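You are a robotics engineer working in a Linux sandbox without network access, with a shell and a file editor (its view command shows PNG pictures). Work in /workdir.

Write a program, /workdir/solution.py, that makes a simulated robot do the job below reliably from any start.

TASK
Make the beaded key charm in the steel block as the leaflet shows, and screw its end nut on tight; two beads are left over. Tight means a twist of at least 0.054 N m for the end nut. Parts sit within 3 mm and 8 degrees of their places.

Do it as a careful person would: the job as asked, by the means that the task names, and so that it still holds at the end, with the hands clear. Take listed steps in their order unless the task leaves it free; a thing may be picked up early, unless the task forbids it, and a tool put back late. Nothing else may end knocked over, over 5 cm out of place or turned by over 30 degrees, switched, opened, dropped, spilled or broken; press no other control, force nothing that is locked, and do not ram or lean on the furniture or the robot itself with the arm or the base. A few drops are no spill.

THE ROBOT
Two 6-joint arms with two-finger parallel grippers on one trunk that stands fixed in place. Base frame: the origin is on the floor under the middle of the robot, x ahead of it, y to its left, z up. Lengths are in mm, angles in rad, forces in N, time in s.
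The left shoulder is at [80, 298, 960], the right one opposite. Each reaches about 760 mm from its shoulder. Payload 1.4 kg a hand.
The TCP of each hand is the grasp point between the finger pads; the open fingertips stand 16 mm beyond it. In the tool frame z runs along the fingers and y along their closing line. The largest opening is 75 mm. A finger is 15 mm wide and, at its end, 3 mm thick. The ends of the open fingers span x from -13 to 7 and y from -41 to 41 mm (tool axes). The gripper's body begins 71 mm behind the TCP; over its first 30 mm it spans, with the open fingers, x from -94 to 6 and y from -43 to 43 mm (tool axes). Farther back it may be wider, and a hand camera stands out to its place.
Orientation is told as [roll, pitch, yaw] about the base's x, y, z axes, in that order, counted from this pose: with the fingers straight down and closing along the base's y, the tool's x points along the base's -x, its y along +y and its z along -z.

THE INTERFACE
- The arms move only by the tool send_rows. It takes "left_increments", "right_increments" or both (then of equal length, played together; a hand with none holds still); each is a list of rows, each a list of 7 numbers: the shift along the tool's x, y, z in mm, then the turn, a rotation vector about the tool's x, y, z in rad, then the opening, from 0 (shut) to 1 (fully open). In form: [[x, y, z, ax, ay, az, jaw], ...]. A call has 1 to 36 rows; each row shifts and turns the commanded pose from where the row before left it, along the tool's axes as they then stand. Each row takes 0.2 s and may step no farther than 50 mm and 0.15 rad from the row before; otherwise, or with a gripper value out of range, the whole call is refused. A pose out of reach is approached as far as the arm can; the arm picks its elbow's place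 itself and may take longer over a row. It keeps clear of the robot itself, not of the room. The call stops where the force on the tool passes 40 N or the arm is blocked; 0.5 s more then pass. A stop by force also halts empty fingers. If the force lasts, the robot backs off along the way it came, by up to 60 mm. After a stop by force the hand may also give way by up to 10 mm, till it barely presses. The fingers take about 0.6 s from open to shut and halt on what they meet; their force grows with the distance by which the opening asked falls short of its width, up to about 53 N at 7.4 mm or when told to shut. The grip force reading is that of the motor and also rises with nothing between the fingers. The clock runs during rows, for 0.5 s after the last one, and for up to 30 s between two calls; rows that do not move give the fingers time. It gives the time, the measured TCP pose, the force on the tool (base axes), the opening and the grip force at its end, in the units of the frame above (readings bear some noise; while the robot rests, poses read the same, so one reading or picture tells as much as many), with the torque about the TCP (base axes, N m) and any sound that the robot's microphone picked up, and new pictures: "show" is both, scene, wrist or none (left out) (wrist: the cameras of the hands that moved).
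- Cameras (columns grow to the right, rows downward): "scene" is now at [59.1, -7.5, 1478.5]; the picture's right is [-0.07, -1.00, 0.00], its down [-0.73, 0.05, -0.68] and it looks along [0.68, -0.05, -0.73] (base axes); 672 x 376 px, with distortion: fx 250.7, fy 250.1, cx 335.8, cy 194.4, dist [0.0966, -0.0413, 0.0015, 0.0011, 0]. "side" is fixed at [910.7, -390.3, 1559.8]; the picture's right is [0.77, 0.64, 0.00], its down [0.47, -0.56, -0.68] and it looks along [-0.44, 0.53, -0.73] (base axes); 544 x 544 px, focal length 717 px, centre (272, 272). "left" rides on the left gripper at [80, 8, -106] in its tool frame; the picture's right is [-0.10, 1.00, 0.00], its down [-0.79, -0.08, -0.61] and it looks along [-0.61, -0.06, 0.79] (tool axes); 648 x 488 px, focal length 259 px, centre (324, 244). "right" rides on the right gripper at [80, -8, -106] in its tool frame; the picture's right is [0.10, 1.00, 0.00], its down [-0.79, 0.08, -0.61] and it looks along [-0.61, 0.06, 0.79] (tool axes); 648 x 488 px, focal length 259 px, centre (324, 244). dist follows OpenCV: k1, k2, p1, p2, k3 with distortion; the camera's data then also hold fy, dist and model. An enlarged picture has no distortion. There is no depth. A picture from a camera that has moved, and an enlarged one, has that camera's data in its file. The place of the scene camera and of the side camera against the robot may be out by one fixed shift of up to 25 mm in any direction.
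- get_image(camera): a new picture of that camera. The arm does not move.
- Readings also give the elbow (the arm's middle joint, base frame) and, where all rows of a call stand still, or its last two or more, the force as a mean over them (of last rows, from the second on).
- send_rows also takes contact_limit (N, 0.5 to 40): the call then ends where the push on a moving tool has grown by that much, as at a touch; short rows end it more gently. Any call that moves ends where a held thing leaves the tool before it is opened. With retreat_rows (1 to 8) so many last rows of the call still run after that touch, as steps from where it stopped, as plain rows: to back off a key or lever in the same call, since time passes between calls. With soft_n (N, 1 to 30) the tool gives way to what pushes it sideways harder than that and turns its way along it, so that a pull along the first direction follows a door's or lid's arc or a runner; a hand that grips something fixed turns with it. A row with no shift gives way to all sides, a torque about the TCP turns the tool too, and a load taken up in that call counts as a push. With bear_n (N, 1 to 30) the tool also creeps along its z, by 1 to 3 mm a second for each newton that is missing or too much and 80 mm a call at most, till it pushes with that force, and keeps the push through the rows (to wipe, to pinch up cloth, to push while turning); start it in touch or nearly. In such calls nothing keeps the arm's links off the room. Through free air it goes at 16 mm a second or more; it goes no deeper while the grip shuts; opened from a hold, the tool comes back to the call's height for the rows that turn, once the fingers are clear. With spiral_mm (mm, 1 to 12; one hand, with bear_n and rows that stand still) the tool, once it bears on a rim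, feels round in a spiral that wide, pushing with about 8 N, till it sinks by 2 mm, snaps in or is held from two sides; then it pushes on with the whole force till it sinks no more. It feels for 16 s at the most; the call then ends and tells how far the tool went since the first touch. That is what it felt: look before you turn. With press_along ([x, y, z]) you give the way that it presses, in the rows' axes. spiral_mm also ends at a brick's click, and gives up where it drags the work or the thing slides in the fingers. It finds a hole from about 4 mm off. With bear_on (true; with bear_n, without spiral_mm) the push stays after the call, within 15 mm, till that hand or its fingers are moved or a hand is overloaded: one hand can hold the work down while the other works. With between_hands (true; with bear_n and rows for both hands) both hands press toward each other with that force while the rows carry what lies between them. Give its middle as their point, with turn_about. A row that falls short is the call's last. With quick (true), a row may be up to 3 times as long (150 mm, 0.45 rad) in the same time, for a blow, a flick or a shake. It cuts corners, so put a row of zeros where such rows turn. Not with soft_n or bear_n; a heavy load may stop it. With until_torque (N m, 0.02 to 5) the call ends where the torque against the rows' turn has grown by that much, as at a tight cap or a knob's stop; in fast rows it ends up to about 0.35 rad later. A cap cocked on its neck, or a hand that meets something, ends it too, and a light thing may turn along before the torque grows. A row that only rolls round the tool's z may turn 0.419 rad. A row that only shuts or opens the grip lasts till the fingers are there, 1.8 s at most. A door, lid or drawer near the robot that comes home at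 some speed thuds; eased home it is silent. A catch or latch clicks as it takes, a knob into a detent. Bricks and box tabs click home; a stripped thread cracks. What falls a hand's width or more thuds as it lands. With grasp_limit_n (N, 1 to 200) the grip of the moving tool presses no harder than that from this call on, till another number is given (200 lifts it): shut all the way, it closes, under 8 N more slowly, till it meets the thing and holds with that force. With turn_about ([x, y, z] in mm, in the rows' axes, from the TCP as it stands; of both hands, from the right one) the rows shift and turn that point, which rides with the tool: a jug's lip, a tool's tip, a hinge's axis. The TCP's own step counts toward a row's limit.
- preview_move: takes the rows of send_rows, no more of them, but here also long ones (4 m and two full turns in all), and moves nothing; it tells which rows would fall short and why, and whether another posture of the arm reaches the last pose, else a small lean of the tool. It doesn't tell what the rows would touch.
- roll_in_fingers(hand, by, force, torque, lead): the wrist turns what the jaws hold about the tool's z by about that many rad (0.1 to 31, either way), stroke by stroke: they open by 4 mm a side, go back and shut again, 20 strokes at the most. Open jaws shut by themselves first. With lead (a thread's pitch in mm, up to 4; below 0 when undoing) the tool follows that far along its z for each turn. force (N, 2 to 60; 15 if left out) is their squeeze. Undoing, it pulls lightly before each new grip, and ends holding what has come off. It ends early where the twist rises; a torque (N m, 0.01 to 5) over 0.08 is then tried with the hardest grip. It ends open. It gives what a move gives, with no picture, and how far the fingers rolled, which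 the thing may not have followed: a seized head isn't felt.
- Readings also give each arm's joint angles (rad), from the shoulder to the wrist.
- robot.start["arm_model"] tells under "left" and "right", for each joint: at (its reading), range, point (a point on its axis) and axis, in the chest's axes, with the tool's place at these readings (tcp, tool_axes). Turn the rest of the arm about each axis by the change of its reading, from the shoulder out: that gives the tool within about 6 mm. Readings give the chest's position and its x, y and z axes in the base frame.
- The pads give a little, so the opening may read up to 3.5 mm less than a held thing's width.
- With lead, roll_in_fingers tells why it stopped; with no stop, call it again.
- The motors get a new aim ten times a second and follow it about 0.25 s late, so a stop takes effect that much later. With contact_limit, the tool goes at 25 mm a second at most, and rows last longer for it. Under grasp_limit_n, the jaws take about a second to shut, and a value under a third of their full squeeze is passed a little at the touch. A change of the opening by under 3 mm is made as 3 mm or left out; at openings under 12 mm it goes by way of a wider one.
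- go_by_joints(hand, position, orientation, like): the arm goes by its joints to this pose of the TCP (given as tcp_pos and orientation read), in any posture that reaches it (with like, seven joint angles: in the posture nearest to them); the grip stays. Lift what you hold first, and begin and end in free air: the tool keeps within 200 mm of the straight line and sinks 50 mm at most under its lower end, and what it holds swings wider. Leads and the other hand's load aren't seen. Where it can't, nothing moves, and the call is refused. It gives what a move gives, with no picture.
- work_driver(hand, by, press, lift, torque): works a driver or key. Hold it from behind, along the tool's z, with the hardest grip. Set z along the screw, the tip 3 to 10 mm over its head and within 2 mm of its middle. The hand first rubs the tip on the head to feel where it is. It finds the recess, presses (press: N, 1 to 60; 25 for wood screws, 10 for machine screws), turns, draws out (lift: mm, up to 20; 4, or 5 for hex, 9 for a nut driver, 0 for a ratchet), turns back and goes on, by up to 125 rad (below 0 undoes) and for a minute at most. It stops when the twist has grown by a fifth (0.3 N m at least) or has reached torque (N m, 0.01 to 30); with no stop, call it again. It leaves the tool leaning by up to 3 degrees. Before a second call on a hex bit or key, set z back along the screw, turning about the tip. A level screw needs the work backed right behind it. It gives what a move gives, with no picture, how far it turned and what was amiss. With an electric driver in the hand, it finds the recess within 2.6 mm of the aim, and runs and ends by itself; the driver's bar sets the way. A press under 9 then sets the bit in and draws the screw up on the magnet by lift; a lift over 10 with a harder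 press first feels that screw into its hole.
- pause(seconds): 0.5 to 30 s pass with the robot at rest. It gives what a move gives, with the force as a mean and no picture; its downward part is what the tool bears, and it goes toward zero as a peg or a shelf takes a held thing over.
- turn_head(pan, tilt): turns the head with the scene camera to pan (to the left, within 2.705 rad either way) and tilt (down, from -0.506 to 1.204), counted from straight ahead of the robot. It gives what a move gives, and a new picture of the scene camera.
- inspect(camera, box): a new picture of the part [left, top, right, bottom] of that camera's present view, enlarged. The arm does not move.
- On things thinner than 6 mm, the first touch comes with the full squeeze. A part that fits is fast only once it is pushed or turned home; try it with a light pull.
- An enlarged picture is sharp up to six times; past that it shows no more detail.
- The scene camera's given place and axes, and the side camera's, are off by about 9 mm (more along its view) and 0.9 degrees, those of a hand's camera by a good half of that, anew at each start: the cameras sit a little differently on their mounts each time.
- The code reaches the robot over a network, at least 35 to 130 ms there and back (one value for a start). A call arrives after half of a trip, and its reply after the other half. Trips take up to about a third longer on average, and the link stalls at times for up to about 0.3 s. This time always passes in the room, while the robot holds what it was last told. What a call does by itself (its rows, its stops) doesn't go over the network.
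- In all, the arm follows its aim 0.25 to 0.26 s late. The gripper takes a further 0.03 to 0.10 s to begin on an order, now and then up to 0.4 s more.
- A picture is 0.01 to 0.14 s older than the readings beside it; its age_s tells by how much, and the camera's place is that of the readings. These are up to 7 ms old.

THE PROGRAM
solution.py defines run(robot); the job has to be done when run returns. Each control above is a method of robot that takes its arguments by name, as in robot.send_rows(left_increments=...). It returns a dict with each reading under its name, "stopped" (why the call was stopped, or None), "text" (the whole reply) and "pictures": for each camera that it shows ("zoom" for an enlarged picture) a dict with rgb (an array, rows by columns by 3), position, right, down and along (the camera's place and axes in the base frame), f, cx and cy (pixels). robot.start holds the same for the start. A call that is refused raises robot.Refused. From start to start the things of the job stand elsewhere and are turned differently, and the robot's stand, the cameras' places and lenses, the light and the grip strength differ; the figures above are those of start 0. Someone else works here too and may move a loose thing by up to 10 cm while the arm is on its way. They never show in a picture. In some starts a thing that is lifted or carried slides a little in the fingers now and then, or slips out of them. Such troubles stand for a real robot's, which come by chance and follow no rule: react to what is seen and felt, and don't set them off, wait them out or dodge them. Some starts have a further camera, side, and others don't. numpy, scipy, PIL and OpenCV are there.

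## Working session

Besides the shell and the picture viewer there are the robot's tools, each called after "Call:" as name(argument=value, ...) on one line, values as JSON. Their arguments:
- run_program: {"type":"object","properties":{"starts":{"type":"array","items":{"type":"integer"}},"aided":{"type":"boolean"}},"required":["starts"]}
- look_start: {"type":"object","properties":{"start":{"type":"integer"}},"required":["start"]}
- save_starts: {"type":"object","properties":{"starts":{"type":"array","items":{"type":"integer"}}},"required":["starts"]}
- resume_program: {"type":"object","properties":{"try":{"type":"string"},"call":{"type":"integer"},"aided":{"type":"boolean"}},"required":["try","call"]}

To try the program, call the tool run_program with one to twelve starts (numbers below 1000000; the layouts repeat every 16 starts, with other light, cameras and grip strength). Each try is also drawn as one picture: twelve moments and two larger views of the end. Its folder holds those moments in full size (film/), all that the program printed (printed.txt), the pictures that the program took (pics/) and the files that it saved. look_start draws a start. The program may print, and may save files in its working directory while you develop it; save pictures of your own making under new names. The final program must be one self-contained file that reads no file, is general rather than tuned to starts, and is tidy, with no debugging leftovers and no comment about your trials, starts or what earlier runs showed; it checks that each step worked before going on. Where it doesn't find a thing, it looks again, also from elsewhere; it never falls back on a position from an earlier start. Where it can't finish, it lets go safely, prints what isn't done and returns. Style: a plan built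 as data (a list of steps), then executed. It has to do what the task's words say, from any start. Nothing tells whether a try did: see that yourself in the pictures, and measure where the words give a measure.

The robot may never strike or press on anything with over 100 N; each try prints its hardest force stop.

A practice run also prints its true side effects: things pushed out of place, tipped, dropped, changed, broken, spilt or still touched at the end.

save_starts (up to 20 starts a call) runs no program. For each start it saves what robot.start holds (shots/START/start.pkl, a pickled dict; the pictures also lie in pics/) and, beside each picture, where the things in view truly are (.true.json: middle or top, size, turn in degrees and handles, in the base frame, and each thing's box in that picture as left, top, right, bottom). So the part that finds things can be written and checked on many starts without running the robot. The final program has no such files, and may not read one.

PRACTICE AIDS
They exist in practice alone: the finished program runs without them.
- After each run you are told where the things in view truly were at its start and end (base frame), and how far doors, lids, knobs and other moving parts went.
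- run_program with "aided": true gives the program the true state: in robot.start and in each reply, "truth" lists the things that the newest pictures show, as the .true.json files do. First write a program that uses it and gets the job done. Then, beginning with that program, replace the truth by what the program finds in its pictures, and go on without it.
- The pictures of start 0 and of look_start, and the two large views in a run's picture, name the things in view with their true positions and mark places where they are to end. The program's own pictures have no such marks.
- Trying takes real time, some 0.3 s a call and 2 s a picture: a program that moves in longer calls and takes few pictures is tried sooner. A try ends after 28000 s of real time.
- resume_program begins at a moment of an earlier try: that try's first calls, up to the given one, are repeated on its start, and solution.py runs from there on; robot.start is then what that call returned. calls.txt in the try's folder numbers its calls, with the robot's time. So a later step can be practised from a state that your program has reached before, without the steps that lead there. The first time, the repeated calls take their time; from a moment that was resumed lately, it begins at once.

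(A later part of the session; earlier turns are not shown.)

```bash
cd /workdir && cat src/60*.py src/70*.py
```

```text
# ---------------------------------------------------------------------------------- what is where

# Across a finger, from its tip back: z, least x, greatest x, thickness (tool axes).
FINGER = np.array([(16, -5.7, 6.1, 2.5), (10, -11, 6.5, 3), (3, -17, 7, 4), (-5, -24, 7.5, 5), (-15, -34, 8, 6.5),
                   (-28, -49, 9.5, 12), (-42, -72, 11, 18), (-56, -95, 12, 26), (-70, -95, 12, 30)], float)
# The rest of the hand as balls: x, y, z, radius.
HAND = np.array([(x, y, -88, 20) for x in (-80, -55, -30, -5) for y in (-40, 0, 40)]
                + [(-44, 0, z, 34) for z in (-120, -150, -180)] + [(x, 0, -122, 16) for x in (5, 30, 55)]
                + [(86, y, -117, 19) for y in (-8, 8)], float)
LINK_RADIUS = 42.0
# The robot's trunk, shoulders and neck as prisms, and how far to each side of the block the table is clear.
TRUNK = [[0, 0, 0, 190, 400, 0, 885], [40, 0, 0, 20, 300, 75, 1040], [0, 0, 0, 0, 0, 70, 2000]]
CLEAR_WIDTH = 585.0


def finger_points(rows, opening, side, step):
    return np.array([(x, side * (opening / 2 + y), z) for z, low, high, thickness in rows
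                     for x in np.linspace(low, high, int((high - low) / step(z)) + 2) for y in (0, thickness)])


def finger_solids(opening, side):
    return [finger_points(rows, opening, side, lambda z: 100) for rows in (FINGER[:5], FINGER[4:])]


@lru_cache
def hand_balls(opening):
    fingers = np.concatenate([finger_points(FINGER, opening, side, lambda z: 7 + (16 - z) / 4) for side in (1, -1)])
    return np.concatenate([np.c_[fingers, np.clip(1.5 - fingers[:, 2] / 15, 1.5, 4.5)], HAND])


def gaps(points, prisms):
    """How far points are from prisms that stand on the floor: x, y, heading, half length and width, rounding, top."""
    x, y, angle, length, width, rounding, top = np.asarray(prisms, np.float32).T
    points = points.astype(np.float32)[..., None, :]
    dx, dy = points[..., 0] - x, points[..., 1] - y
    a = np.abs(dx * np.cos(angle) + dy * np.sin(angle)) - length
    b = np.abs(dy * np.cos(angle) - dx * np.sin(angle)) - width
    beside = np.hypot(np.maximum(a, 0), np.maximum(b, 0)) + np.minimum(np.maximum(a, b), 0) - rounding
    above = points[..., 2] - top
    return (np.hypot(np.maximum(beside, 0), np.maximum(above, 0)) + np.minimum(np.maximum(beside, above), 0)).min(-1)


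def box(pose, length, width, height):
    return [*pose.p[:2], heading(pose.R[:, 0]), length / 2, width / 2, 0, TABLE + height]


def post(place, radius, top):
    return [*place[:2], 0, 0, 0, radius, top]


@dataclass(eq=False)
class Part:
    """A part on the table, or in a hand (then its pose is in the tool's axes).

    Of a studied one the hole is known; a caught one may have taken on the rod's thread, and must not be lifted.
    """
    kind: Kind
    pose: Pose
    studied: bool = False
    caught: bool = False
    taken_at: Pose = None
    mishaps: int = 0

    def prisms(self):
        if self.kind is BAR:
            return [post(p, 9 if z < 10 else 4, p[2] + 4) for z in range(-12, 114, 10) for p in [self.pose.at(z * UP)]]
        points = self.pose.place(self.kind.points)
        return [post(self.pose.p, norm((points - self.pose.p)[:, :2]).max(), points[:, 2].max())]

    @property
    def standing(self):
        return self.kind is BAR and self.pose.z[2] > 0.9

    @property
    def middle(self):
        return self.pose.at(self.kind.middle)

    def balls(self):
        return np.c_[self.pose.place(self.kind.balls[:, :3]), self.kind.balls[:, 3]]


@dataclass
class Room:
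    """The things as they were last seen.

    stack lists what is in the block, from the bar up; doubts lists kinds, places where they gave trouble, and weights.
    """
    landmarks: list = field(default_factory=list)
    leaflet: Pose = None
    stand: Pose = None
    parts: list = field(default_factory=list)
    strays: list = field(default_factory=list)
    stack: list = field(default_factory=list)
    doubts: list = field(default_factory=list)

    @property
    def block(self):
        return self.landmarks[0][1]

    @property
    def seat(self):
        """The bar's pose when it is in the slot."""
        return self.block.moved(BLOCK_SIZE[2] * UP)

    @property
    def beads(self):
        return self.stack[1:len(BEADS) + 1]

    @property
    def filled(self):
        """How high the beads reach over the seat."""
        return COLLAR + sum(kind.height for kind in self.beads)

    def update_landmarks(self, found):
        """Takes over the poses of those landmarks that have been moved."""
        for k, (shape, known) in enumerate(self.landmarks):
            seen = min((pose for other, pose in found if other is shape), key=lambda pose: norm(pose.p - known.p))
            if norm(seen.p - known.p) > 5 or abs(dot(seen.R[:, 0], known.R[:, 1])) > 0.05:
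                seen = slid(seen, [0, 0, np.pi * (dot(seen.R[:, 0], known.R[:, 0]) < 0)])
                if self.stand is not None and norm(self.stand.p - known.p) < 70:
                    self.stand = seen @ known.inverse() @ self.stand
                self.landmarks[k] = shape, seen

    def place_of(self, kind):
        """The pose that the next part will have."""
        height = ROD + NUT_ENDS + THREAD_TURNS * PITCH if kind is NUT else self.filled + kind.height / 2
        return self.seat.moved(UP * height * (kind is not BAR))

    def ground(self, margin=0.0):
        """The table and the boards, these made wider by a margin."""
        size = np.add(BOARD_SIZE, [2 * margin, 2 * margin, 0])
        return [[0, 0, 0, 3000, 3000, 0, TABLE]] + [box(pose, *size) for _, pose in self.landmarks[1:]]

    def level(self, points):
        """The height of the table, board or block under points."""
        flat = points * [1, 1, 0]
        on_board, on_block = (gaps(flat, prisms) for prisms in (self.ground()[1:], [box(self.block, *BLOCK_SIZE)]))
        return TABLE + np.maximum(BOARD_SIZE[2] * (on_board < -1.5), BLOCK_SIZE[2] * (on_block < -4))

    def on_ground(self, view, uv, lift):
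        """Where the lines of sight through these pixels pass so high over the table, a board or the block."""
        places = view.on_level(uv, TABLE + lift)
        for height in (TABLE + BOARD_SIZE[2], TABLE + BLOCK_SIZE[2]):
            higher = view.on_level(uv, height + lift)
            places = np.where((self.level(higher) >= height)[:, None], higher, places)
        return places

    def resting(self, kind, pose):
        """The pose lowered or raised until the part just lies on the ground."""
        points = pose.place(kind.points)
        return pose.moved((self.level(points) - points[..., 2]).max(-1)[..., None] * UP)

    def grounded(self, kind, seen, doubt):
        """Where on the last line of sight a part lies: by its size (good to doubt mm), other views and the ground."""
        R = seen.poses.R[0]
        for even in (np.sign(R[2, 2]) * UP, unit(R[:, 2] * [1, 1, 0])) * (kind is not BAR):
            if dot(R[:, 2], even) > np.cos(rad(11)):
                R = swing(R[:, 2], even) @ R
        places = Pose(seen.poses.p[-1] + np.arange(-30, 30, 0.25)[:, None] * seen.sights[-1], R)
        off = places.p[:, None] - seen.poses.p
        along = dot(off, seen.sights)
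        misfit = ((along / doubt) ** 2 + dot(off, off) - along ** 2).sum(1)
        height = (places.p - self.resting(kind, places).p)[:, 2]
        return places[(misfit + np.minimum((height / 1.2) ** 2, 9)).argmin()]

    def grey(self, views):
        """The colour of the bare table in these views."""
        x, y = grid(np.arange(-150, 111, 10), np.arange(-400, 401, 10))
        points = self.block.p + np.stack([x, y, 0 * x], 1)
        points = points[gaps(points, self.ground()[1:]) > 12]
        colours = [sample(view.rgb, view.project(points))[view.shows(points)] for view in views]
        return np.median(np.concatenate(colours), 0)

    def bounds(self):
        """The robot's trunk, and fences to both sides of the block."""
        return TRUNK + [[0, self.block.p[1] + (CLEAR_WIDTH + 500) * s, 0, 2000, 500, 0, 2000] for s in (1, -1)]

    def doubt(self, kind, place):
        return sum(weight for other, where, weight in self.doubts if other is kind and norm(where - place) < 15)

    def obstacles(self, without=None):
        """The bounds and all that stands on the ground."""
        prisms = self.bounds() + [box(self.block, *BLOCK_SIZE)] if self.landmarks else list(TRUNK)
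        if not self.parts:
            prisms += [box(pose, *BOARD_SIZE[:2], 150) for _, pose in self.landmarks[1:] if not self.stack]
        if self.leaflet is not None:
            prisms += [box(self.leaflet @ Pose([back + 90, 0, 0]), 180, 450, height)
                       for back, height in ((-3, 30), (5, 90), (22, 160), (42, 290))]
        if self.stand is not None:
            prisms.append(box(self.stand, 32, 16, 18))
        if self.stack:
            prisms += [post(self.seat.p, 2.5, self.seat.p[2] + ROD)]
            heights = self.seat.p[2] + COLLAR + np.cumsum([0] + [kind.height for kind in self.stack[1:]])
            prisms += [post(self.seat.p, max(kind.width / 2, 8), top) for kind, top in zip(self.stack, heights)]
        prisms += [post(place, 12, TABLE + 26) for place in self.strays]
        return prisms + [prism for part in self.parts if part is not without for prism in part.prisms()]

    def rod_top(self):
        """The upper end of the rod with the beads that are near it; its origin is the rod's tip."""
        solids, low = [], COLLAR - ROD
        for kind in self.beads:
            if low > -45:
                solids += [solid + (low + kind.height / 2) * UP for solid in kind.shape.solids]
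            low += kind.height
        return Shape(solids + [rod(max(low, -40), 0)] * (NUT not in self.stack))

    def backdrop(self):
        """The solids that a search of the table has to leave out."""
        solids = [self.seat.place(rectangle(18, 6, 0))]
        if self.leaflet is not None:
            corners = np.array([(0, 210, 0), (0, -210, 0), (90, 210, 290), (90, -210, 290)], float)
            solids.append(self.leaflet.place(corners))
        if self.stand is not None:
            solids.append(self.stand.place(prism(28, 14, -16, 0)))
        solids += [part.pose.place(solid) for part in self.parts if part.kind is BAR for solid in BAR.shape.solids]
        if self.stack:
            solids += [self.seat.place(lathe([(14, 0), (14, self.filled)])), self.seat.place(rod(0))]
        return solids


# ---------------------------------------------------------------------------------- moving an arm

MOST_ROWS = 36
ROW_SHIFT, ROW_TURN = 38.0, 0.13
JOINT_LAG = np.array([2.0, 5.8, 3.3, 4.0, 4.4, 3.3]) / 1000


def read_pose(reply, side):
    roll, pitch, yaw = reply[side + '_orientation']
    return Pose(reply[side + '_tcp_pos'], about(2, yaw) @ about(1, pitch) @ about(0, roll) @ DOWNWARD)


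def zoom_box(whole, uv, least):
    """The box of a camera's picture, of the same shape as the whole, that takes in these pixels."""
    size = np.array(whole['rgb'].shape[1::-1], float)
    share = np.clip(((uv.max(0) - uv.min(0)) / size).max(), least / size[0], 1)
    corner = np.clip((uv.max(0) + uv.min(0) - share * size) / 2, 0, (1 - share) * size)
    return [int(v) for v in np.r_[corner, corner + share * size]]


def around(point, radius):
    return point + radius * np.r_[EYE, -EYE]


class Arm:
    """One arm with its hand and camera. Poses are true ones, unless they are called read or sent."""

    def __init__(self, robot, side, room):
        self.robot, self.side, self.room = robot, side, room
        self.other = self.held = None
        self.failures = []
        self.whole = robot.start['pictures'][side]
        self.calibration = Calibration(side, read_pose(robot.start, side).inverse() @ camera_pose(self.whole))
        self.grey = None
        self.jaw = robot.start[side + '_opening']
        self.note(robot.start)
        self.anchor()

    def note(self, reply):
        self.read = read_pose(reply, self.side)
        self.q = joints_for(self.side, self.read)
        self.opening, self.squeeze = reply[self.side + '_opening'], reply[self.side + '_finger_force']

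    def anchor(self):
        """Takes the arm to be commanded to where it is."""
        self.sent, self.target = self.read, self.tool

    @property
    def tool(self):
        return self.calibration.tool(self.q)

    @property
    def camera(self):
        return self.calibration.camera(self.q)

    @property
    def load(self):
        return self.tool @ self.held.pose

    def grips(self, kind):
        return self.squeeze > 2.5 and self.opening > 0.25 * kind.thinnest

    def check_grip(self):
        """Fingers that have lost their squeeze close on the part again if it is still between them."""
        if self.held and not self.grips(self.held.kind):
            self.note(self.robot.pause(seconds=1.5))
            if not self.grips(self.held.kind):
                name, self.held = self.held.kind.name, None
                raise Trouble(f'the {name} has slipped from the fingers')

    def command(self, path, pace=1.0, still=1, **options):
        """Runs through a list of joint angles, leading each joint by as much as friction holds it back."""
        rows = []
        for before, q in zip([self.q, *path], path):
            start, end = self.sent, tool_at(self.side, q + JOINT_LAG * np.clip((q - before) / 0.003, -1, 1))
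            count = int(max(norm(end.p - start.p) / ROW_SHIFT, norm(turn_of(start.R.T @ end.R)) / ROW_TURN) / pace) + 1
            for k in range(1, count + 1):
                pose = start.toward(end, k / count)
                step, self.sent = self.sent.inverse() @ pose, pose
                rows.append([*step.p, *turn_of(step.R)])
            self.target = self.calibration.tool(q)
        rows = [[*map(float, row), float(np.clip(self.jaw / FULL_OPENING, 0, 1))] for row in rows + [[0] * 6] * still]
        for first in range(0, len(rows), MOST_ROWS):
            try:
                reply = self.robot.send_rows(**{self.side + '_increments': rows[first:first + MOST_ROWS]}, **options)
            except self.robot.Refused:
                self.anchor()
                raise
            self.note(reply)
            stopped = reply['stopped'] or 'out of reach' in reply['text'] and 'it fell short'
            if stopped:
                self.anchor()
            self.check_grip()
            if reply['stopped'] and 'until_torque' in options:
                break
            if stopped:
                raise Trouble(f'the {self.side} arm did not get there: {stopped}')
        return reply

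    def reach(self, pose):
        """The joint angles for a pose that the arm is to go to."""
        q = self.calibration.joints(pose)
        if joint_room(q, -1.04) < -0.02:
            raise Trouble(f'the {self.side} arm cannot reach there')
        return q

    def move(self, *poses, **options):
        """Moves straight from pose to pose."""
        path = [self.reach(pose) for pose in poses]
        if self.distance_to_other(np.array(path), self.opening, self.held).min() < 12:
            self.other.park()
        return self.command(path, **options)

    def shift(self, by, **options):
        """Moves straight by so much, or as far that way as the arm can."""
        poses = self.target.moved(np.linspace(1, 0.1, 19)[:, None] * by)
        poses = poses[joint_room(self.calibration.joints(poses), -1.0) > 0]
        if len(poses):
            self.move(poses[0], **options)

    def rest(self):
        """Waits until the arm has stopped swinging."""
        for _ in range(5):
            before = self.read
            self.note(self.robot.pause(seconds=0.5))
            if norm(self.read.p - before.p) < 1.3:
                break

    def steer(self, way=np.zeros(3)):
        """Makes up, in the coming commands, for a share of the tool's present lag, except along the way."""
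        lag = self.target.p - self.tool.p
        self.sent = Pose(self.sent.p - 0.3 * (lag - way * dot(lag, way)),
                         turn(0.3 * turn_of(self.tool.R @ self.target.R.T)) @ self.sent.R)

    def settle(self, goal, within):
        """Moves straight to a pose in free air, and again if the tool comes to rest too far from it."""
        for _ in range(4):
            self.move(goal, still=0)
            self.steer()
            if norm(goal.p - self.tool.p) < within and norm(turn_of(goal.R @ self.tool.R.T)) < 0.015:
                break

    def creep(self, goal, way, step, guided=0.0, press=6.5):
        """Goes along the way to the goal in short steps, steered by the readings but for the last guided mm.

        Gives the distance that is left, if something holds the tool back by press mm.
        """
        for _ in range(40):
            left, lag = dot(goal.p - self.tool.p, way), dot(self.target.p - self.tool.p, way)
            if left < 0.8 or lag > press:
                break
            self.move(goal.moved(way * (lag - left + min(step, left))), still=0)
            if dot(goal.p - self.tool.p, way) > guided:
                self.steer(way)
        return left

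    def ease(self, way):
        """Stops pressing along the way."""
        lag = dot(self.target.p - self.tool.p, way)
        if lag > 3:
            self.move(self.target.moved(-lag * way), still=0)

    def circle(self, radius, twist):
        """Rubs the held part round its place in two circles, turning it to and fro by twist degrees."""
        middle, angles = self.target, np.linspace(0, 4 * np.pi, 17)
        turned = middle.turned(about(2, rad(twist) * np.sin(1.5 * angles)), self.load.p)
        self.move(*turned.moved(radius * about(2, angles)[..., 0]), middle)

    def open(self, opening):
        self.held, self.jaw = None, min(opening, FULL_OPENING)
        self.command([], still=2)

    def release(self):
        """Opens the fingers and draws them back."""
        self.open(self.opening + 16)
        self.shift(10 * UP - 45 * self.target.z)

    def close(self, force):
        self.jaw = 0.0
        self.command([], still=2, grasp_limit_n=force)

    # ------------------------------------------------------------------ keeping clear

    def balls(self, q, opening, held=None):
        """The forearm, the hand and what it holds as balls, at these joint angles: centres and radii."""
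        local = hand_balls(round(opening))
        local = local if held is None else np.concatenate([local, held.balls()])
        (_, elbow, wrist, flange), _ = arm_chain(self.side, q + self.calibration.offsets)
        links = np.stack([elbow + share * (wrist - elbow) for share in (0, 0.25, 0.5, 0.75, 1)] + [flange], -2)
        return (np.concatenate([self.calibration.tool(q).place(local[:, :3]), links], -2),
                np.r_[local[:, 3], np.full(6, LINK_RADIUS)])

    def clearance(self, q, prisms, opening, held=None):
        centres, radii = self.balls(q, opening, held)
        return (gaps(centres, prisms) - radii).min(-1)

    def distance_to_other(self, q, opening, held=None):
        centres, radii = self.balls(q, opening, held)
        theirs, their_radii = self.other.balls(self.other.q, self.other.opening, self.other.held)
        apart = cdist(centres.reshape(-1, 3), theirs) - their_radii
        return (apart.min(1).reshape(centres.shape[:-1]) - radii).min(-1)

    def back_off(self):
        """Frees a hand that is close to something: it lifts what it holds, clear of the rod, or else draws back."""
        room = self.room
        clearance = self.clearance(self.q, room.ground() + room.obstacles(), self.opening, self.held)
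        if self.held and not self.held.caught and clearance < 12 + self.held.kind.slack:
            to_tip = room.seat.at(ROD * UP) - self.load.p
            threaded = max(to_tip[2], 0) if room.stack and norm(to_tip[:2]) < 15 else 0
            self.shift(UP * (25 + threaded + self.held.kind.slack), pace=0.4)
        elif clearance < 12:
            self.release()

    def leg(self, start, end):
        """Joint angles from start to end, about a row apart."""
        a, b = tool_at(self.side, start), tool_at(self.side, end)
        size = max(np.abs(end - start).max() / 0.11, norm(b.p - a.p) / 30, norm(turn_of(a.R.T @ b.R)) / 0.11)
        return start + np.linspace(0, 1, int(size) + 2)[1:, None] * (end - start)

    def route(self, end):
        """A path of joint angles to end that keeps clear of everything: straight, or by way of raised poses."""
        prisms, opening = self.room.ground() + self.room.obstacles(), max(self.opening, self.jaw)
        berth = 12 if self.other.held else 45

        def room_at(q):
            return np.minimum(self.clearance(q, prisms, opening, self.held),
                              self.distance_to_other(q, opening, self.held) - berth)

        def detours(q):
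            tool = self.calibration.tool(q)
            up, back = grid((35, 70, 120, 180), (0, 60, 130))
            outward = unit((tool.p - arm_base(self.side)) * [1, 1, 0])
            raised = self.calibration.joints(tool.moved(up[:, None] * UP - back[:, None] * outward))
            return [q] + list(raised[joint_room(raised) > 0.03])

        ends = [(tool_at(self.side, q).p, room_at(q)) for q in (self.q, end)]
        if ends[1][1] < 0:
            return None

        @lru_cache(None)
        def clear(start, stop):
            path = self.leg(np.array(start), np.array(stop))
            path = np.concatenate([path, (path + np.r_[[start], path[:-1]]) / 2])
            tips = tool_at(self.side, path).p
            needed = np.min([room - 1.5 + 0.15 * np.maximum(norm(tips - p) - 35, 0) for p, room in ends], 0)
            return bool((room_at(path) >= np.minimum(needed, 16)).all())

        ready = self.calibration.joints(Pose([290, 300 * SIDES[self.side], 1010], hand(0.0, 0.4)))
        routes = [[self.q, a, *via, b, end] for a in detours(self.q) for b in detours(end) for via in ([], [ready])]
        for stops in sorted(routes, key=lambda stops: np.abs(np.diff(stops, axis=0)).max(1).sum()):
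            legs = [(a, b) for a, b in zip(stops, stops[1:]) if a is not b]
            if all(clear(tuple(a), tuple(b)) for a, b in legs):
                return np.concatenate([self.leg(a, b) for a, b in legs])
        return None

    def travel(self, goal, jaw=None):
        """Takes the tool to a pose through free air; the other arm makes way if it has to."""
        end = self.reach(goal)
        self.jaw = self.jaw if jaw is None else jaw
        path = self.route(end)
        if path is None and not self.other.held and not self.other.parked:
            self.other.park()
            path = self.route(end)
        if path is None:
            raise Trouble(f'the {self.side} arm finds no free way')
        self.command(path)
        self.rest()
        self.steer()

    @property
    def parking(self):
        """Out of the head camera's way; a hand that holds something stays over the table."""
        room, sign = self.room, SIDES[self.side]
        x, z = (room.block.p[0] - 110, 880 + self.held.kind.slack) if self.held else (235, 1000)
        y = min(440, sign * room.block.p[1] + CLEAR_WIDTH - 110) if room.landmarks else 350
        return Pose([x, sign * y, z], DOWNWARD)

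    @property
    def parked(self):
        return norm(self.tool.p - self.parking.p) < 40

    def park(self):
        if not self.parked:
            path = self.route(self.calibration.joints(self.parking))
            if path is None:
                raise Trouble(f'the {self.side} arm finds no free way back')
            self.command(path)

    # ------------------------------------------------------------------ looking

    def faces(self, point):
        """Whether a point is near, and in the part of the picture beyond the fingertips."""
        u, v, depth = self.camera.local(point)
        return 0 < depth < 330 and abs(u / depth) < 0.7 and -0.8 < v / depth < -0.15

    def sees_colour(self, kind, seen):
        """Whether the last view, one of this hand, shows the colour of that kind of part."""
        colour = colour_at(seen.views[-1], seen.poses.p[-1], self.grey)
        least = min(colour_misfit(other, colour) for other in CHARM + LEFT_OVER)
        return kind is BAR or colour_misfit(kind, colour) < min(least, 3) + 2

    def photo(self, points):
        """An enlarged picture of these points, without the hand's own fingers."""
        uv = View.of(self.whole, self.camera).project(points)
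        picture = self.robot.inspect(camera=self.side, box=zoom_box(self.whole, uv, 108))['pictures']['zoom']
        fingers = [self.tool.place(solid) for side in (1, -1) for solid in finger_solids(self.opening, side)]
        return View.of(picture, self.camera).without(fingers, 0.5)


class Head:
    """The head and its camera; error is how that camera truly sits against its given pose."""

    def __init__(self, robot):
        self.robot, self.error = robot, np.zeros(6)
        self.whole = self.aimed = None

    def aim(self, pan, tilt):
        if self.aimed != (pan, tilt):
            self.aimed, self.whole = (pan, tilt), self.robot.turn_head(pan=pan, tilt=tilt)['pictures']['scene']

    @property
    def given(self):
        return camera_pose(self.whole)

    def photo(self, point, width):
        """An enlarged picture round a point; width is that of the view over its distance."""
        whole, pose = self.whole, self.given.nudged(self.error)
        flat = pose.local(point)[:2] / pose.local(point)[2]
        flat = flat * np.polyval([whole['dist'][1], whole['dist'][0], 1], dot(flat, flat))
        part = zoom_box(whole, whole['f'] * flat[None] + [whole['cx'], whole['cy']], width * whole['f'])
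        return View.of(self.robot.inspect(camera='scene', box=part)['pictures']['zoom'], pose)
```

```bash
cd /workdir && cat dev/wrap.py; cat tools/mk.sh; cat src/95*.py
```

```text
# ================================================================ development wrapper (never part of the final file)
import pickle as _pk, time as _tm, sys as _sys, traceback as _tb, os as _os, builtins as _bi
from PIL import Image as _Im
np.set_printoptions(precision=1, suppress=True, linewidth=200)
_S = dict(calls=0, t=0.0, n=0, truth={}, job=None, cpu=_tm.process_time())
_KINDS = {k.name: k for k in CHARM + LEFT_OVER}
_SHAPES = {n: v for n, v in list(globals().items()) if isinstance(v, Shape)}
def _log(*a):
    _bi.print('%4d %5.0f' % (_S['calls'], _S['t']), *a, file=open('log.txt', 'a'))
def print(*a):
    _log('PRINT', *a); _bi.print('[%d]' % _S['calls'], *a)
class _Robot:
    def __init__(s, r): s.r, s.start, s.Refused = r, r.start, r.Refused
    def __getattr__(s, name):
        def call(**kw):
            if st['VmHWM'] > 170: _log('MEM', st['VmHWM'], st['VmRSS'], name)
            out = getattr(s.r, name)(**kw); _S['calls'] += 1; _S['t'] = out.get('time_s', _S['t'])
            if out.get('truth'): _S['truth'] = out['truth']
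            for line in out.get('text', '').split('\n'):
                if 'sound' in line.lower() or 'heard' in line.lower(): _log('SOUND', line[:200])
            if out.get('stopped'): _log('STOPPED', out['stopped'])
            if 'out of reach' in out.get('text', ''): _log('SHORT', [l for l in out['text'].split('\n') if 'out of reach' in l])
            return out
        return call
class _P(_pk.Pickler):
    def persistent_id(s, o):
        if isinstance(o, _Robot): return ('robot', 0)
        if isinstance(o, Kind): return ('kind', o.name)
        if isinstance(o, Shape):
            for n, v in _SHAPES.items():
                if v is o: return ('shape', n)
        if isinstance(o, type) and o.__name__ in globals() and globals()[o.__name__] is o: return ('class', o.__name__)
class _U(_pk.Unpickler):
    def persistent_load(s, i):
        return _S['robot'] if i[0] == 'robot' else _KINDS[i[1]] if i[0] == 'kind' else globals()[i[1]]
def _checkpoint(job, what):
    k = next((i for i, st in enumerate(PLAN) if st is _S['step']), -1)
    _P(open('cp_%d.pkl' % _S['calls'], 'wb')).dump((k, _S['calls'], job)); _log('CHECKPOINT', what)
def _draw(view, shape, pose, size, label):
    z = size / max(view.free.shape)
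    im = cv2.resize(np.clip(view.rgb * (0.6 + 0.4 * view.free[..., None]), 0, 255).astype(np.uint8), None, fx=z, fy=z, interpolation=cv2.INTER_AREA)
    e, uv, n = shape.edges(view, pose)
    for p, s in zip((uv + .5) * z - .5, e.sided): cv2.circle(im, tuple(np.round(p * 16).astype(int).tolist()), 6, (255, 0, 255) if s else (0, 255, 0), -1, cv2.LINE_AA, 4)
    cv2.putText(im, label, (2, 11), 0, .4, (255, 255, 0), 1, cv2.LINE_AA); return im
_observe = observe
def observe(views, shape, guesses, reach, *a, **k):
    seen = _observe(views, shape, guesses, reach, *a, **k); who = _sys._getframe(1).f_code.co_name
    if who not in ('identify', '<listcomp>', 'find_standing_bar'):
        _S['n'] += 1; _os.makedirs('obs', exist_ok=True); name = 'obs/%03d_%d_%s' % (_S['calls'], _S['n'], who)
        for i, v in enumerate(seen.views):
            _Im.fromarray(_draw(v, shape, seen.poses[i], 260, '%d %s q%.2f' % (_S['calls'], who, seen.quality[i]))).save(name + '_%d.jpg' % i, quality=90)
        _P(open(name + '.pkl', 'wb')).dump(([(cv2.imencode('.png', v.rgb.astype(np.uint8))[1], v.pose, v.f, v.centre, np.packbits(v.free > .5)) for v in views], shape if any(shape is v for v in _SHAPES.values()) else next((k for k in _KINDS.values() if k.shape is shape), shape), guesses, reach, a, k))
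        _log('  obs', who, 'q', np.round(seen.quality * 100), 'shift', *(seen.poses.p - guesses.p[len(guesses) // 2]), 'z', seen.poses.z[0] * 100)
    return seen
_colour = Arm.sees_colour
def _sees(arm, kind, seen):
    c = colour_at(seen.views[-1], seen.poses.p[-1], arm.grey); _log('  colour', kind.name, c * 100, 'misfit %.1f' % colour_misfit(kind, c)); return _colour(arm, kind, seen)
Arm.sees_colour = _sees
_command = Arm.command
_RNG = np.random.default_rng(int(_os.getcwd().split('start')[-1]) if 'start' in _os.getcwd() else 0); _DROPS = {}
_hphoto = Head.photo
def _hp(head, point, width):
    v = _hphoto(head, point, width); _os.makedirs('head', exist_ok=True)
    _P(open('head/%03d.pkl' % _S['calls'], 'wb')).dump((cv2.imencode('.png', v.rgb.astype(np.uint8))[1], v.pose, v.f, v.centre, width, _S['truth'])); return v
Head.photo = _hp
def _cmd(arm, path, *a, **k):
    f = _sys._getframe(1); names = []
    while f and len(names) < 3: names.append(f.f_code.co_name); f = f.f_back
    r = None; q0 = arm.q
    if arm.held and 'travel' in names and len(path) > 3 and _DROPS.get(arm.held.kind.name.replace('round ', '')[:3], 0) > 0:
        _DROPS[arm.held.kind.name.replace('round ', '')[:3]] -= 1; n = max(1, int(len(path) * min(_RNG.uniform(0, 1.3), 1)))
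        _command(arm, path[:n], still=0); _log('INJECTED DROP at', arm.load.p, n, len(path))
        arm.robot.send_rows(**{arm.side + '_increments': [[0] * 6 + [(arm.opening + 14) / 75]] * 4}); path = path[n - 1:]
    try:
        r = _command(arm, path, *a, **k); return r
    finally:
        _pk.dump((arm.side, names, q0, np.array(path), joints_for(arm.side, arm.sent), arm.q, bool(r and not r['stopped']), bool(arm.held), r and r[arm.side + '_joint angles']), open('moves.pkl', 'ab'))
        _log('   ', arm.side[0], '<'.join(n for n in names if n != 'move'), len(path), 'at', arm.tool.p, 'yl %.0f %.0f' % (np.degrees(heading(arm.tool.z - arm.tool.R[:, 0])), lean_of(arm.tool)), 'lag', arm.target.p - arm.tool.p, np.degrees(turn_of(arm.target.R @ arm.tool.R.T)),
             'o %.1f %.0f' % (arm.opening, arm.squeeze), *(['F', np.array(r[arm.side + '_force']), 'Mz %.2f' % r[arm.side + '_moment'][2]] if r else []))
Arm.command = _cmd
def _truth(name, near):
    T = [t for t in _S['truth'] if t['name'] == name]
    if T:
        t = min(T, key=lambda t: norm(np.array(t['centre']) - near)); return 'TRUE %s tilt %s yaw %s' % (np.array(t['centre']) - near, t['tilt'], t['yaw'])
    return ''
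def _after(cls, name, fn):
    old = getattr(cls, name)
    def new(*a, **k):
        out = old(*a, **k); fn(out, *a, **k); return out
    setattr(cls, name, new)
_after(Job, 'examine', lambda out, job, arm, part, views: _log('  part', part.kind.name, part.pose.p, 'tilt %.0f' % degrees_between(part.pose.z, UP), _truth(part.kind.name, part.pose.at(48.5 * UP * (part.kind is BAR)))))
_after(Job, 'compare', lambda out, job, arm, target, reach, hidden=False: _log('  hold', arm.held.pose.p, arm.held.pose.z * 100, 'target', out - job.room.seat.p, 'load', arm.load.p - out, 'yaw %.1f' % np.degrees(heading(job.room.seat.R.T @ arm.load.R[:, 0])), 'apart %.0f' % degrees_between(out - arm.camera.p, out - arm.other.camera.p)))
_after(Job, 'survey', lambda out, job, thorough=False: _log('  survey', [(p.kind.name.replace('round ', '')[:5], *np.round(p.pose.p).astype(int).tolist(), int(degrees_between(p.pose.z, UP))) for p in job.room.parts], 'strays', np.array(job.room.strays)))
_after(Job, 'calibrate', lambda out, job: _log('  block', job.room.block.p, 'leaflet', job.room.leaflet and job.room.leaflet.p, *[np.degrees(a.calibration.offsets) for a in job.arms]))
_after(Job, 'find_nut', lambda out, job, arm: _log('  nut', out[0] - job.room.place_of(NUT).p, 'to sink %.1f' % out[1]))
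_after(Job, 'on_rod', lambda out, job, *a: _log('  on_rod', out))
_tri = triangulate
def triangulate(*a):
    out = _tri(*a); _log('  heights', out[1]); return out
_thread = find_thread
def find_thread(view, tip, reach):
    out = _thread(view, tip, reach)
    if len(out) != 1: _log('  threads', len(out))
    if not out:
        _log('  NO THREAD'); _os.makedirs('obs', exist_ok=True); _S['n'] += 1
        _Im.fromarray(_draw(view.patch(tip, 50, 6), Shape([rod(-20, 0)]), Pose(tip), 260, '%d nothread' % _S['calls'])).save('obs/%03d_%d_nothread_0.jpg' % (_S['calls'], _S['n']))
    return out
_after(Job, 'take', lambda out, job, kind: _checkpoint(job, 'holding'))
_best = best_grip
def best_grip(*a):
    t = _tm.process_time(); g = _best(*a)
    if g is None: return _log('  NO GRIP')
    h = g.tool.inverse() @ g.part.pose
    _log('  grip', g.arm.side, g.part.kind.name, 'cost %.1f' % g.cost, 'yl %.0f %.0f' % (np.degrees(heading(g.tool.z - g.tool.R[:, 0])), lean_of(g.tool)), 'hold', h.p, h.z * 100, 'open %.0f' % g.opening, 'cpu %.1f' % (_tm.process_time() - t)); return g
for _st in PLAN: _st.action = getattr(Job, _st.action.__name__)
_carry, _run = carry_out, run
def carry_out(job, step):
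    _S['step'] = step; _log('STEP', step.name, 'cpu %.0f' % (_tm.process_time() - _S['cpu'])); _checkpoint(job, step.name)
    if _STOP is not None and step is PLAN[_STOP]: raise SystemExit
    return _carry(job, step)
def run(robot):
    _S['robot'] = robot = _Robot(robot)
    try:
        if _RESUME is None: return _run(robot)
        k, _S['calls'], job = _U(open(_RESUME, 'rb')).load()
        if _SCRIPT: return globals()[_SCRIPT](job)
        job.robot = robot; print('left', [s.name for s in execute(job, PLAN[k:])])
    except SystemExit: pass
    except Exception:
        _log(_tb.format_exc()); _bi.print('CRASH', _tb.format_exc()[-600:])
    finally: _log('END cpu %.0f' % (_tm.process_time() - _S['cpu']))
_after(Job, 'find_slide', lambda out, job, arm: _log('  slide', out, _truth(BAR.name, arm.load.at(48.5 * UP))))
_rest = Arm.rest
def _rest2(arm):
    n, p = _S['calls'], arm.read.p; _rest(arm); _log('  rest', arm.side[0], _S['calls'] - n, '%.1f' % norm(arm.read.p - p), _sys._getframe(1).f_code.co_name)
Arm.rest = _rest2
_adjust = adjust
def adjust(*a):
    out = _adjust(*a)
    if a[2]: _log('  agree', np.round(out[-1] * 100))
    return out
#!/bin/bash
# [DROPS="dict(cha=2,end=1)"] mk.sh [stop step index|None] [checkpoint path] [script file defining script(job)]
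cd /workdir; { cat src/*.py dev/wrap.py; echo "_STOP=${1:-None}"; echo "_DROPS=${DROPS:-dict()}"; if [ -n "$2" ]; then echo "_RESUME='/workdir/$2'"; else echo "_RESUME=None"; fi; if [ -n "$3" ]; then cat $3; echo "_SCRIPT='script'"; else echo "_SCRIPT=None"; fi; } > solution.py; python -c "exec(open('/workdir/solution.py').read())"


# ---------------------------------------------------------------------------------- the plan

@dataclass
class Step:
    """Something to do, and the part that has to be seen in its place afterwards, if any."""
    name: str
    action: object
    arguments: tuple = ()
    places: Kind = None


PLAN = [
    Step('measure the robot against the block and the boards', Job.calibrate),
    Step('find the parts', Job.survey),
    Step('stand the bar in the block', Job.seat_bar, places=BAR),
    *[Step(f'thread the {bead.name}', Job.thread, (bead,), bead) for bead in BEADS],
    Step('start the end nut', Job.start_nut, places=NUT),
    Step('screw the end nut tight', Job.tighten),
    Step('take the hands away', Job.park),
]
GIVE_UP = [Step('let go', Job.let_go)]
ATTEMPTS = 12


def carry_out(job, step):
    """Does a step, unless an earlier attempt is seen to have worked after all, and checks it."""
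    if not (step.places and job.in_place(step.places)):
        step.action(job, *step.arguments)
        if step.places and not job.in_place(step.places):
            raise Trouble(f'the {step.places.name} is not seen in its place')


def execute(job, plan):
    """Goes through a plan, trying each step afresh after trouble. Gives the steps that are not done."""
    done, troubled, failed = 0, False, [0] * len(plan)
    while done < len(plan) and failed[done] < ATTEMPTS:
        try:
            if troubled:
                job.regroup()
            carry_out(job, plan[done])
            done, troubled = done + 1, False
        except (Trouble, job.robot.Refused) as trouble:
            print(f'{plan[done].name}: {trouble}')
            failed[done] += 1
            done, troubled = done - isinstance(trouble, Setback), True
    return plan[done:]


def run(robot):
    job = Job(robot)
    left = execute(job, PLAN)
    if left:
        execute(job, GIVE_UP)
        print('Not done:', '; '.join(step.name for step in left))
    else:
        print('The charm is made and its nut is tight.')
```

```bash
cd /workdir && sed -n 330,540p src/90*.py
tools/mk.sh 6
```

```text
            arm.held.pose = arm.held.pose @ FLIP
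        self.offered = True
        arm.travel(over)
        if kind.slack:
            arm.shift((self.find_slide(arm) - kind.slack) * UP)
        target = self.room.seat.p + ROD * UP * (kind is not BAR)
        angle, slope = (80, 33) if kind is BAR else (138, 14)
        observer.travel(viewpoint(observer, target, unit(target - arm.camera.p), angle, slope, observer.q))
        return target

    def line_up(self, arm, target, reach):
        """Holds the part just over its place. Gives that place, the tool's pose as the part enters, and the way in."""
        kind, seat = arm.held.kind, self.room.seat
        for _ in range(8):
            try:
                target, reach = self.compare(arm, target, reach), NEAR
            except Trouble:
                if reach == FAR:
                    raise
                arm.shift(8 * UP)
                reach = FAR
                continue
            way = -UP if kind is BAR else unit(seat.p - target)
            axes = swing(arm.load.z, -way) @ arm.load.R
            if kind is BAR:
                axes = seat.R @ about(2, np.pi * (dot(axes[:, 0], seat.R[:, 0]) < 0))
            entry = Pose(target - low_end(kind) * way, axes) @ arm.held.pose.inverse()
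            off, askew = entry.p - arm.tool.p, norm(turn_of(entry.R @ arm.tool.R.T))
            if askew > rad(40):
                raise Trouble(f'the {kind.name} lies wrongly in the fingers')
            if norm(np.cross(off, way)) < 3 and dot(off, way) < 14 and askew < rad(4):
                return target, entry, way
            arm.settle(entry.moved(-9 * way), 1.8)
        raise Trouble(f'the {kind.name} cannot be lined up')

    def insert(self, kind, push):
        """Takes a part and lines it up until push, which tells whether it has gone in, succeeds. Gives the arm."""
        arm = self.take(kind)
        target = self.bring(arm)
        for reach in (FAR, NEAR, NEAR):
            target, entry, way = self.line_up(arm, target, reach)
            if push(arm, entry, way):
                return arm
            arm.move(entry.moved(-9 * way), pace=0.4)
        raise Trouble(f'the {kind.name} does not go in its place')

    def on_rod(self, arm, entry, way):
        """Looks whether the rod runs into the held part, which has gone from its entry along the way."""
        tip = (entry @ arm.held.pose).p + low_end(arm.held.kind) * way
        tip = tip + np.cross(way, np.cross(arm.load.p - tip, way))
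        try:
            return norm(np.cross(self.compare(arm, tip, 3, hidden=True) - arm.load.p, way)) < 2.2
        except Trouble:
            return False

    def push_bar(self, arm, entry, way):
        home = entry.moved((TAB + 1) * way)
        left = arm.creep(home, way, 3.5, guided=TAB)
        for radius, twist in ((1.5, 2), (2.5, 4), (3, 7)):
            if left > 3.5:
                arm.circle(radius, twist)
                left = arm.creep(home, way, 3.5, guided=2 * TAB)
        return left <= 3.5

    def push_bead(self, arm, entry, way):
        """Slides a bead over the rod's tip and on, as far down as the fingers can follow."""
        room = self.room
        free = ROD - room.filled
        depths = np.arange(6, max(min(free - 4, 25), free - 25) + 0.1, 1)
        q = arm.calibration.joints(entry.moved(depths[:, None] * way))
        usable = joint_room(q) > 0.03
        usable[usable] = arm.clearance(q[usable], room.ground() + room.obstacles(), arm.opening + 16) > 1.5
        depth = depths[max(np.cumprod(usable).sum() - 1, 0)]
        first = min(depth, 11)
        if arm.creep(entry.moved(first * way), way, 3.5, guided=first) > 2.5 or not self.on_rod(arm, entry, way):
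            return False
        arm.creep(entry.moved(depth * way), way, 15, guided=depth)
        return True

    def push_nut(self, arm, entry, way):
        """Presses the nut on the rod's tip, where its thread takes. In doubt, a light pull shows whether it has."""
        home, arm.held.caught = entry.moved(5 * way), True
        arm.creep(entry.moved(2.3 * way), way, 2.5, guided=2.3)
        if arm.creep(home, way, 2.5, guided=5, press=4) <= 3.5 and self.on_rod(arm, entry, way):
            return True
        before = self.find_beads(arm.other)[1]
        held_back = arm.creep(arm.tool.moved(-6.5 * way), -way, 3, guided=7, press=14) > 3
        arm.held.caught = held_back or (self.find_beads(arm.other)[1].poses.p - before.poses.p)[0, 2] > 2.5
        if arm.held.caught:
            arm.creep(home, way, 2.5, guided=12, press=4)
        return arm.held.caught

    def seat_bar(self):
        self.insert(BAR, self.push_bar).release()

    def thread(self, kind):
        self.insert(kind, self.push_bead).release()

    def start_nut(self):
        arm = self.insert(NUT, self.push_nut)
        arm.other.park()
        self.turn_nut(arm, arm.load.p, FIRST_TURN)
        arm.release()

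    def turn_nut(self, arm, nut, angle, **options):
        start = arm.target
        angles = np.linspace(0, -angle, int(abs(angle) / 0.12) + 2)[1:]
        return arm.move(*[start.turned(about(2, a), nut) for a in angles], still=0, **options)

    def in_place(self, kind):
        """Looks whether a part has got to its place, and if so takes note of that."""
        if not self.offered or self.holder:
            return False
        pose = self.room.place_of(kind)
        guesses = pose @ Pose(np.zeros(3), about(2, rad(np.arange(0, 60, 15) if kind.faceted else [0])))
        for arm in sorted(self.arms, key=lambda arm: norm(arm.tool.p - pose.p)):
            if not arm.faces(pose.p):
                arm.travel(viewpoint(arm, pose.p, unit(pose.p - arm_base(arm.side)), 30, 25, arm.q))
            view = arm.photo(around(pose.p, 28))
            seen = observe([view], SEATED_BAR if kind is BAR else kind.shape, guesses, 7, 0.03, 1)
            if seen.quality[0] > 0.25 and abs(seen.poses.p[0, 2] - pose.p[2]) < 4 and arm.sees_colour(kind, seen):
                self.room.stack.append(kind)
                self.offered = False
                for each in self.arms:
                    each.failures.clear()
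                return True
        return False

    def find_beads(self, arm):
        """A hand's view of the upper end of the rod, and how it shows the beads there."""
        tip = self.room.seat.moved(ROD * UP)
        view = arm.photo(around(tip.p - 3 * UP, 36))
        return view, observe([view], self.room.rod_top(), tip[None], 9, 0.02, 1)

    def find_nut(self, arm):
        """Where a hand's camera shows the nut, and how far the nut still has to sink."""
        room, pose = self.room, self.room.place_of(NUT)
        view, beads = self.find_beads(arm)
        nut = observe([view], NUT.shape, beads.poses.moved(NUT_ENDS * UP + THREAD_TURNS * PITCH / 2 * UP), 4, 0.03, 1)
        if min(*beads.quality, *nut.quality) < 0.2:
            room.stack.remove(NUT)
            self.offered = True
            raise Setback('the nut is not seen on the rod')
        rise = np.diff([sight[2] / norm(sight[:2]) for sight in (*beads.sights, *nut.sights)])[0]
        return nut.poses.p[0], rise * norm((pose.p - view.pose.p)[:2]) - NUT_ENDS

    def tighten(self):
        """Turns the nut stroke by stroke until its twist stops two strokes in a row, and sees that it is down."""
        place = self.room.place_of(NUT).p
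        arm, start, angle = max(((arm, *stroke(arm, place)) for arm in self.arms), key=lambda option: option[2])
        if angle < rad(30):
            raise Trouble('no hand can turn the nut')
        arm.other.park()
        arm.travel(start.moved(-40 * start.z), 32)
        nut, to_sink = self.find_nut(arm)
        start = start.moved(nut - place)
        turned, stops = 0.0, 0
        while stops < 2:
            if turned > 2 * np.pi * (THREAD_TURNS + 2):
                raise Trouble('the nut does not get tight')
            arm.settle(start.moved(-min(turned / (2 * np.pi) * PITCH, max(to_sink, 0)) * UP), 1.6)
            arm.close(NUT_GRIP)
            if abs(arm.opening - NUT.width) > 3.5:
                raise Trouble('the fingers missed the nut')
            before = arm.tool
            reply = self.turn_nut(arm, nut, angle, until_torque=TIGHT)
            done = -turn_of(arm.tool.R @ before.R.T)[2]
            turned += done
            stops = stops + 1 if reply['stopped'] else 0
            arm.open(32)
            self.turn_nut(arm, nut, -done)
        arm.move(start.moved(-40 * start.z))
        if self.find_nut(arm)[1] > 1.5:
            raise Trouble('the nut is not yet down')

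    # ------------------------------------------------------------------ after trouble

    def clear_out(self):
        """Takes the hands away from where they are, an empty one first; one that is hemmed in waits for the other."""
        for arm in sorted(self.arms, key=lambda arm: bool(arm.held)) * 2:
            if not arm.parked:
                with suppress(Trouble):
                    arm.back_off()
                    arm.park()

    def regroup(self):
        """Makes the next attempt begin with a new survey, and go about it from other poses."""
        for arm in self.arms:
            if arm.held:
                arm.held.mishaps += 1
            if not arm.parked:
                arm.failures.append(arm.tool)
        self.clear_out()
        if self.room.parts or self.room.stack:
            self.survey()

    def let_go(self):
        """Puts what is held back where it was taken, and takes the hands away."""
        self.clear_out()
        if self.holder:
            self.put_down(self.holder, self.holder.held.taken_at)
        self.park()
```

Call:
run_program(starts=[651], aided=true)

```text
start 651: the program ran to its end; ended at 471 s after 387 calls; force stops 0; side effects: none; picture: runs/053_start651/film.png
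truly, at the start (base frame, mm): charm bar middle [577.0, -22.0, 810.0], turned -90.0 degrees; brass spacer bead middle [531.0, 315.0, 751.0], turned 45.0 degrees; round birch bead middle [463.0, 341.0, 755.0], turned -171.0 degrees; teal faceted bead middle [505.0, 24.0, 750.0], turned -150.0 degrees; white disc bead middle [506.0, 221.0, 750.0], turned 136.0 degrees; round red bead middle [549.0, 408.0, 748.0], turned -2.0 degrees; walnut barrel bead middle [464.0, 385.0, 750.0], turned -43.0 degrees; brass spacer bead middle [491.0, -100.0, 751.0], turned -64.0 degrees; end nut middle [527.0, -110.0, 753.0], turned 161.0 degrees; yellow faceted bead middle [512.0, -64.0, 753.0], turned -90.0 degrees
truly, at the end (base frame, mm): charm bar middle [562.0, 118.0, 817.0], turned -90.0 degrees; brass spacer bead middle [562.0, 118.0, 776.0], turned 81.0 degrees; round birch bead middle [562.0, 118.0, 790.0], turned 112.0 degrees; teal faceted bead middle [562.0, 118.0, 807.0], turned -91.0 degrees; white disc bead middle [506.0, 221.0, 750.0], turned 136.0 degrees; round red bead middle [549.0, 408.0, 748.0], turned -2.0 degrees; walnut barrel bead middle [464.0, 385.0, 750.0], turned -43.0 degrees; brass spacer bead middle [490.0, -101.0, 751.0], turned -64.0 degrees; end nut middle [526.0, -111.0, 753.0], turned 161.0 degrees; slotted steel block middle [562.0, 118.0, 754.0], turned -90.0 degrees; yellow faceted bead middle [511.0, -65.0, 753.0], turned -90.0 degrees; bar board middle [541.0, -63.0, 748.0], turned -90.0 degrees; round blue bead middle [564.0, 251.0, 754.0], turned -87.0 degrees; bead board middle [526.0, 301.0, 743.0], turned -87.0 degrees; leaflet middle [787.0, 189.0, 873.0], turned -109.0 degrees
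[186] thread the brass spacer bead: the brass spacer bead does not go in its place
[291] thread the teal faceted bead: the fingers missed the teal faceted bead
[314] thread the teal faceted bead: the fingers missed the teal faceted bead
[337] thread the teal faceted bead: the fingers missed the teal faceted bead
```

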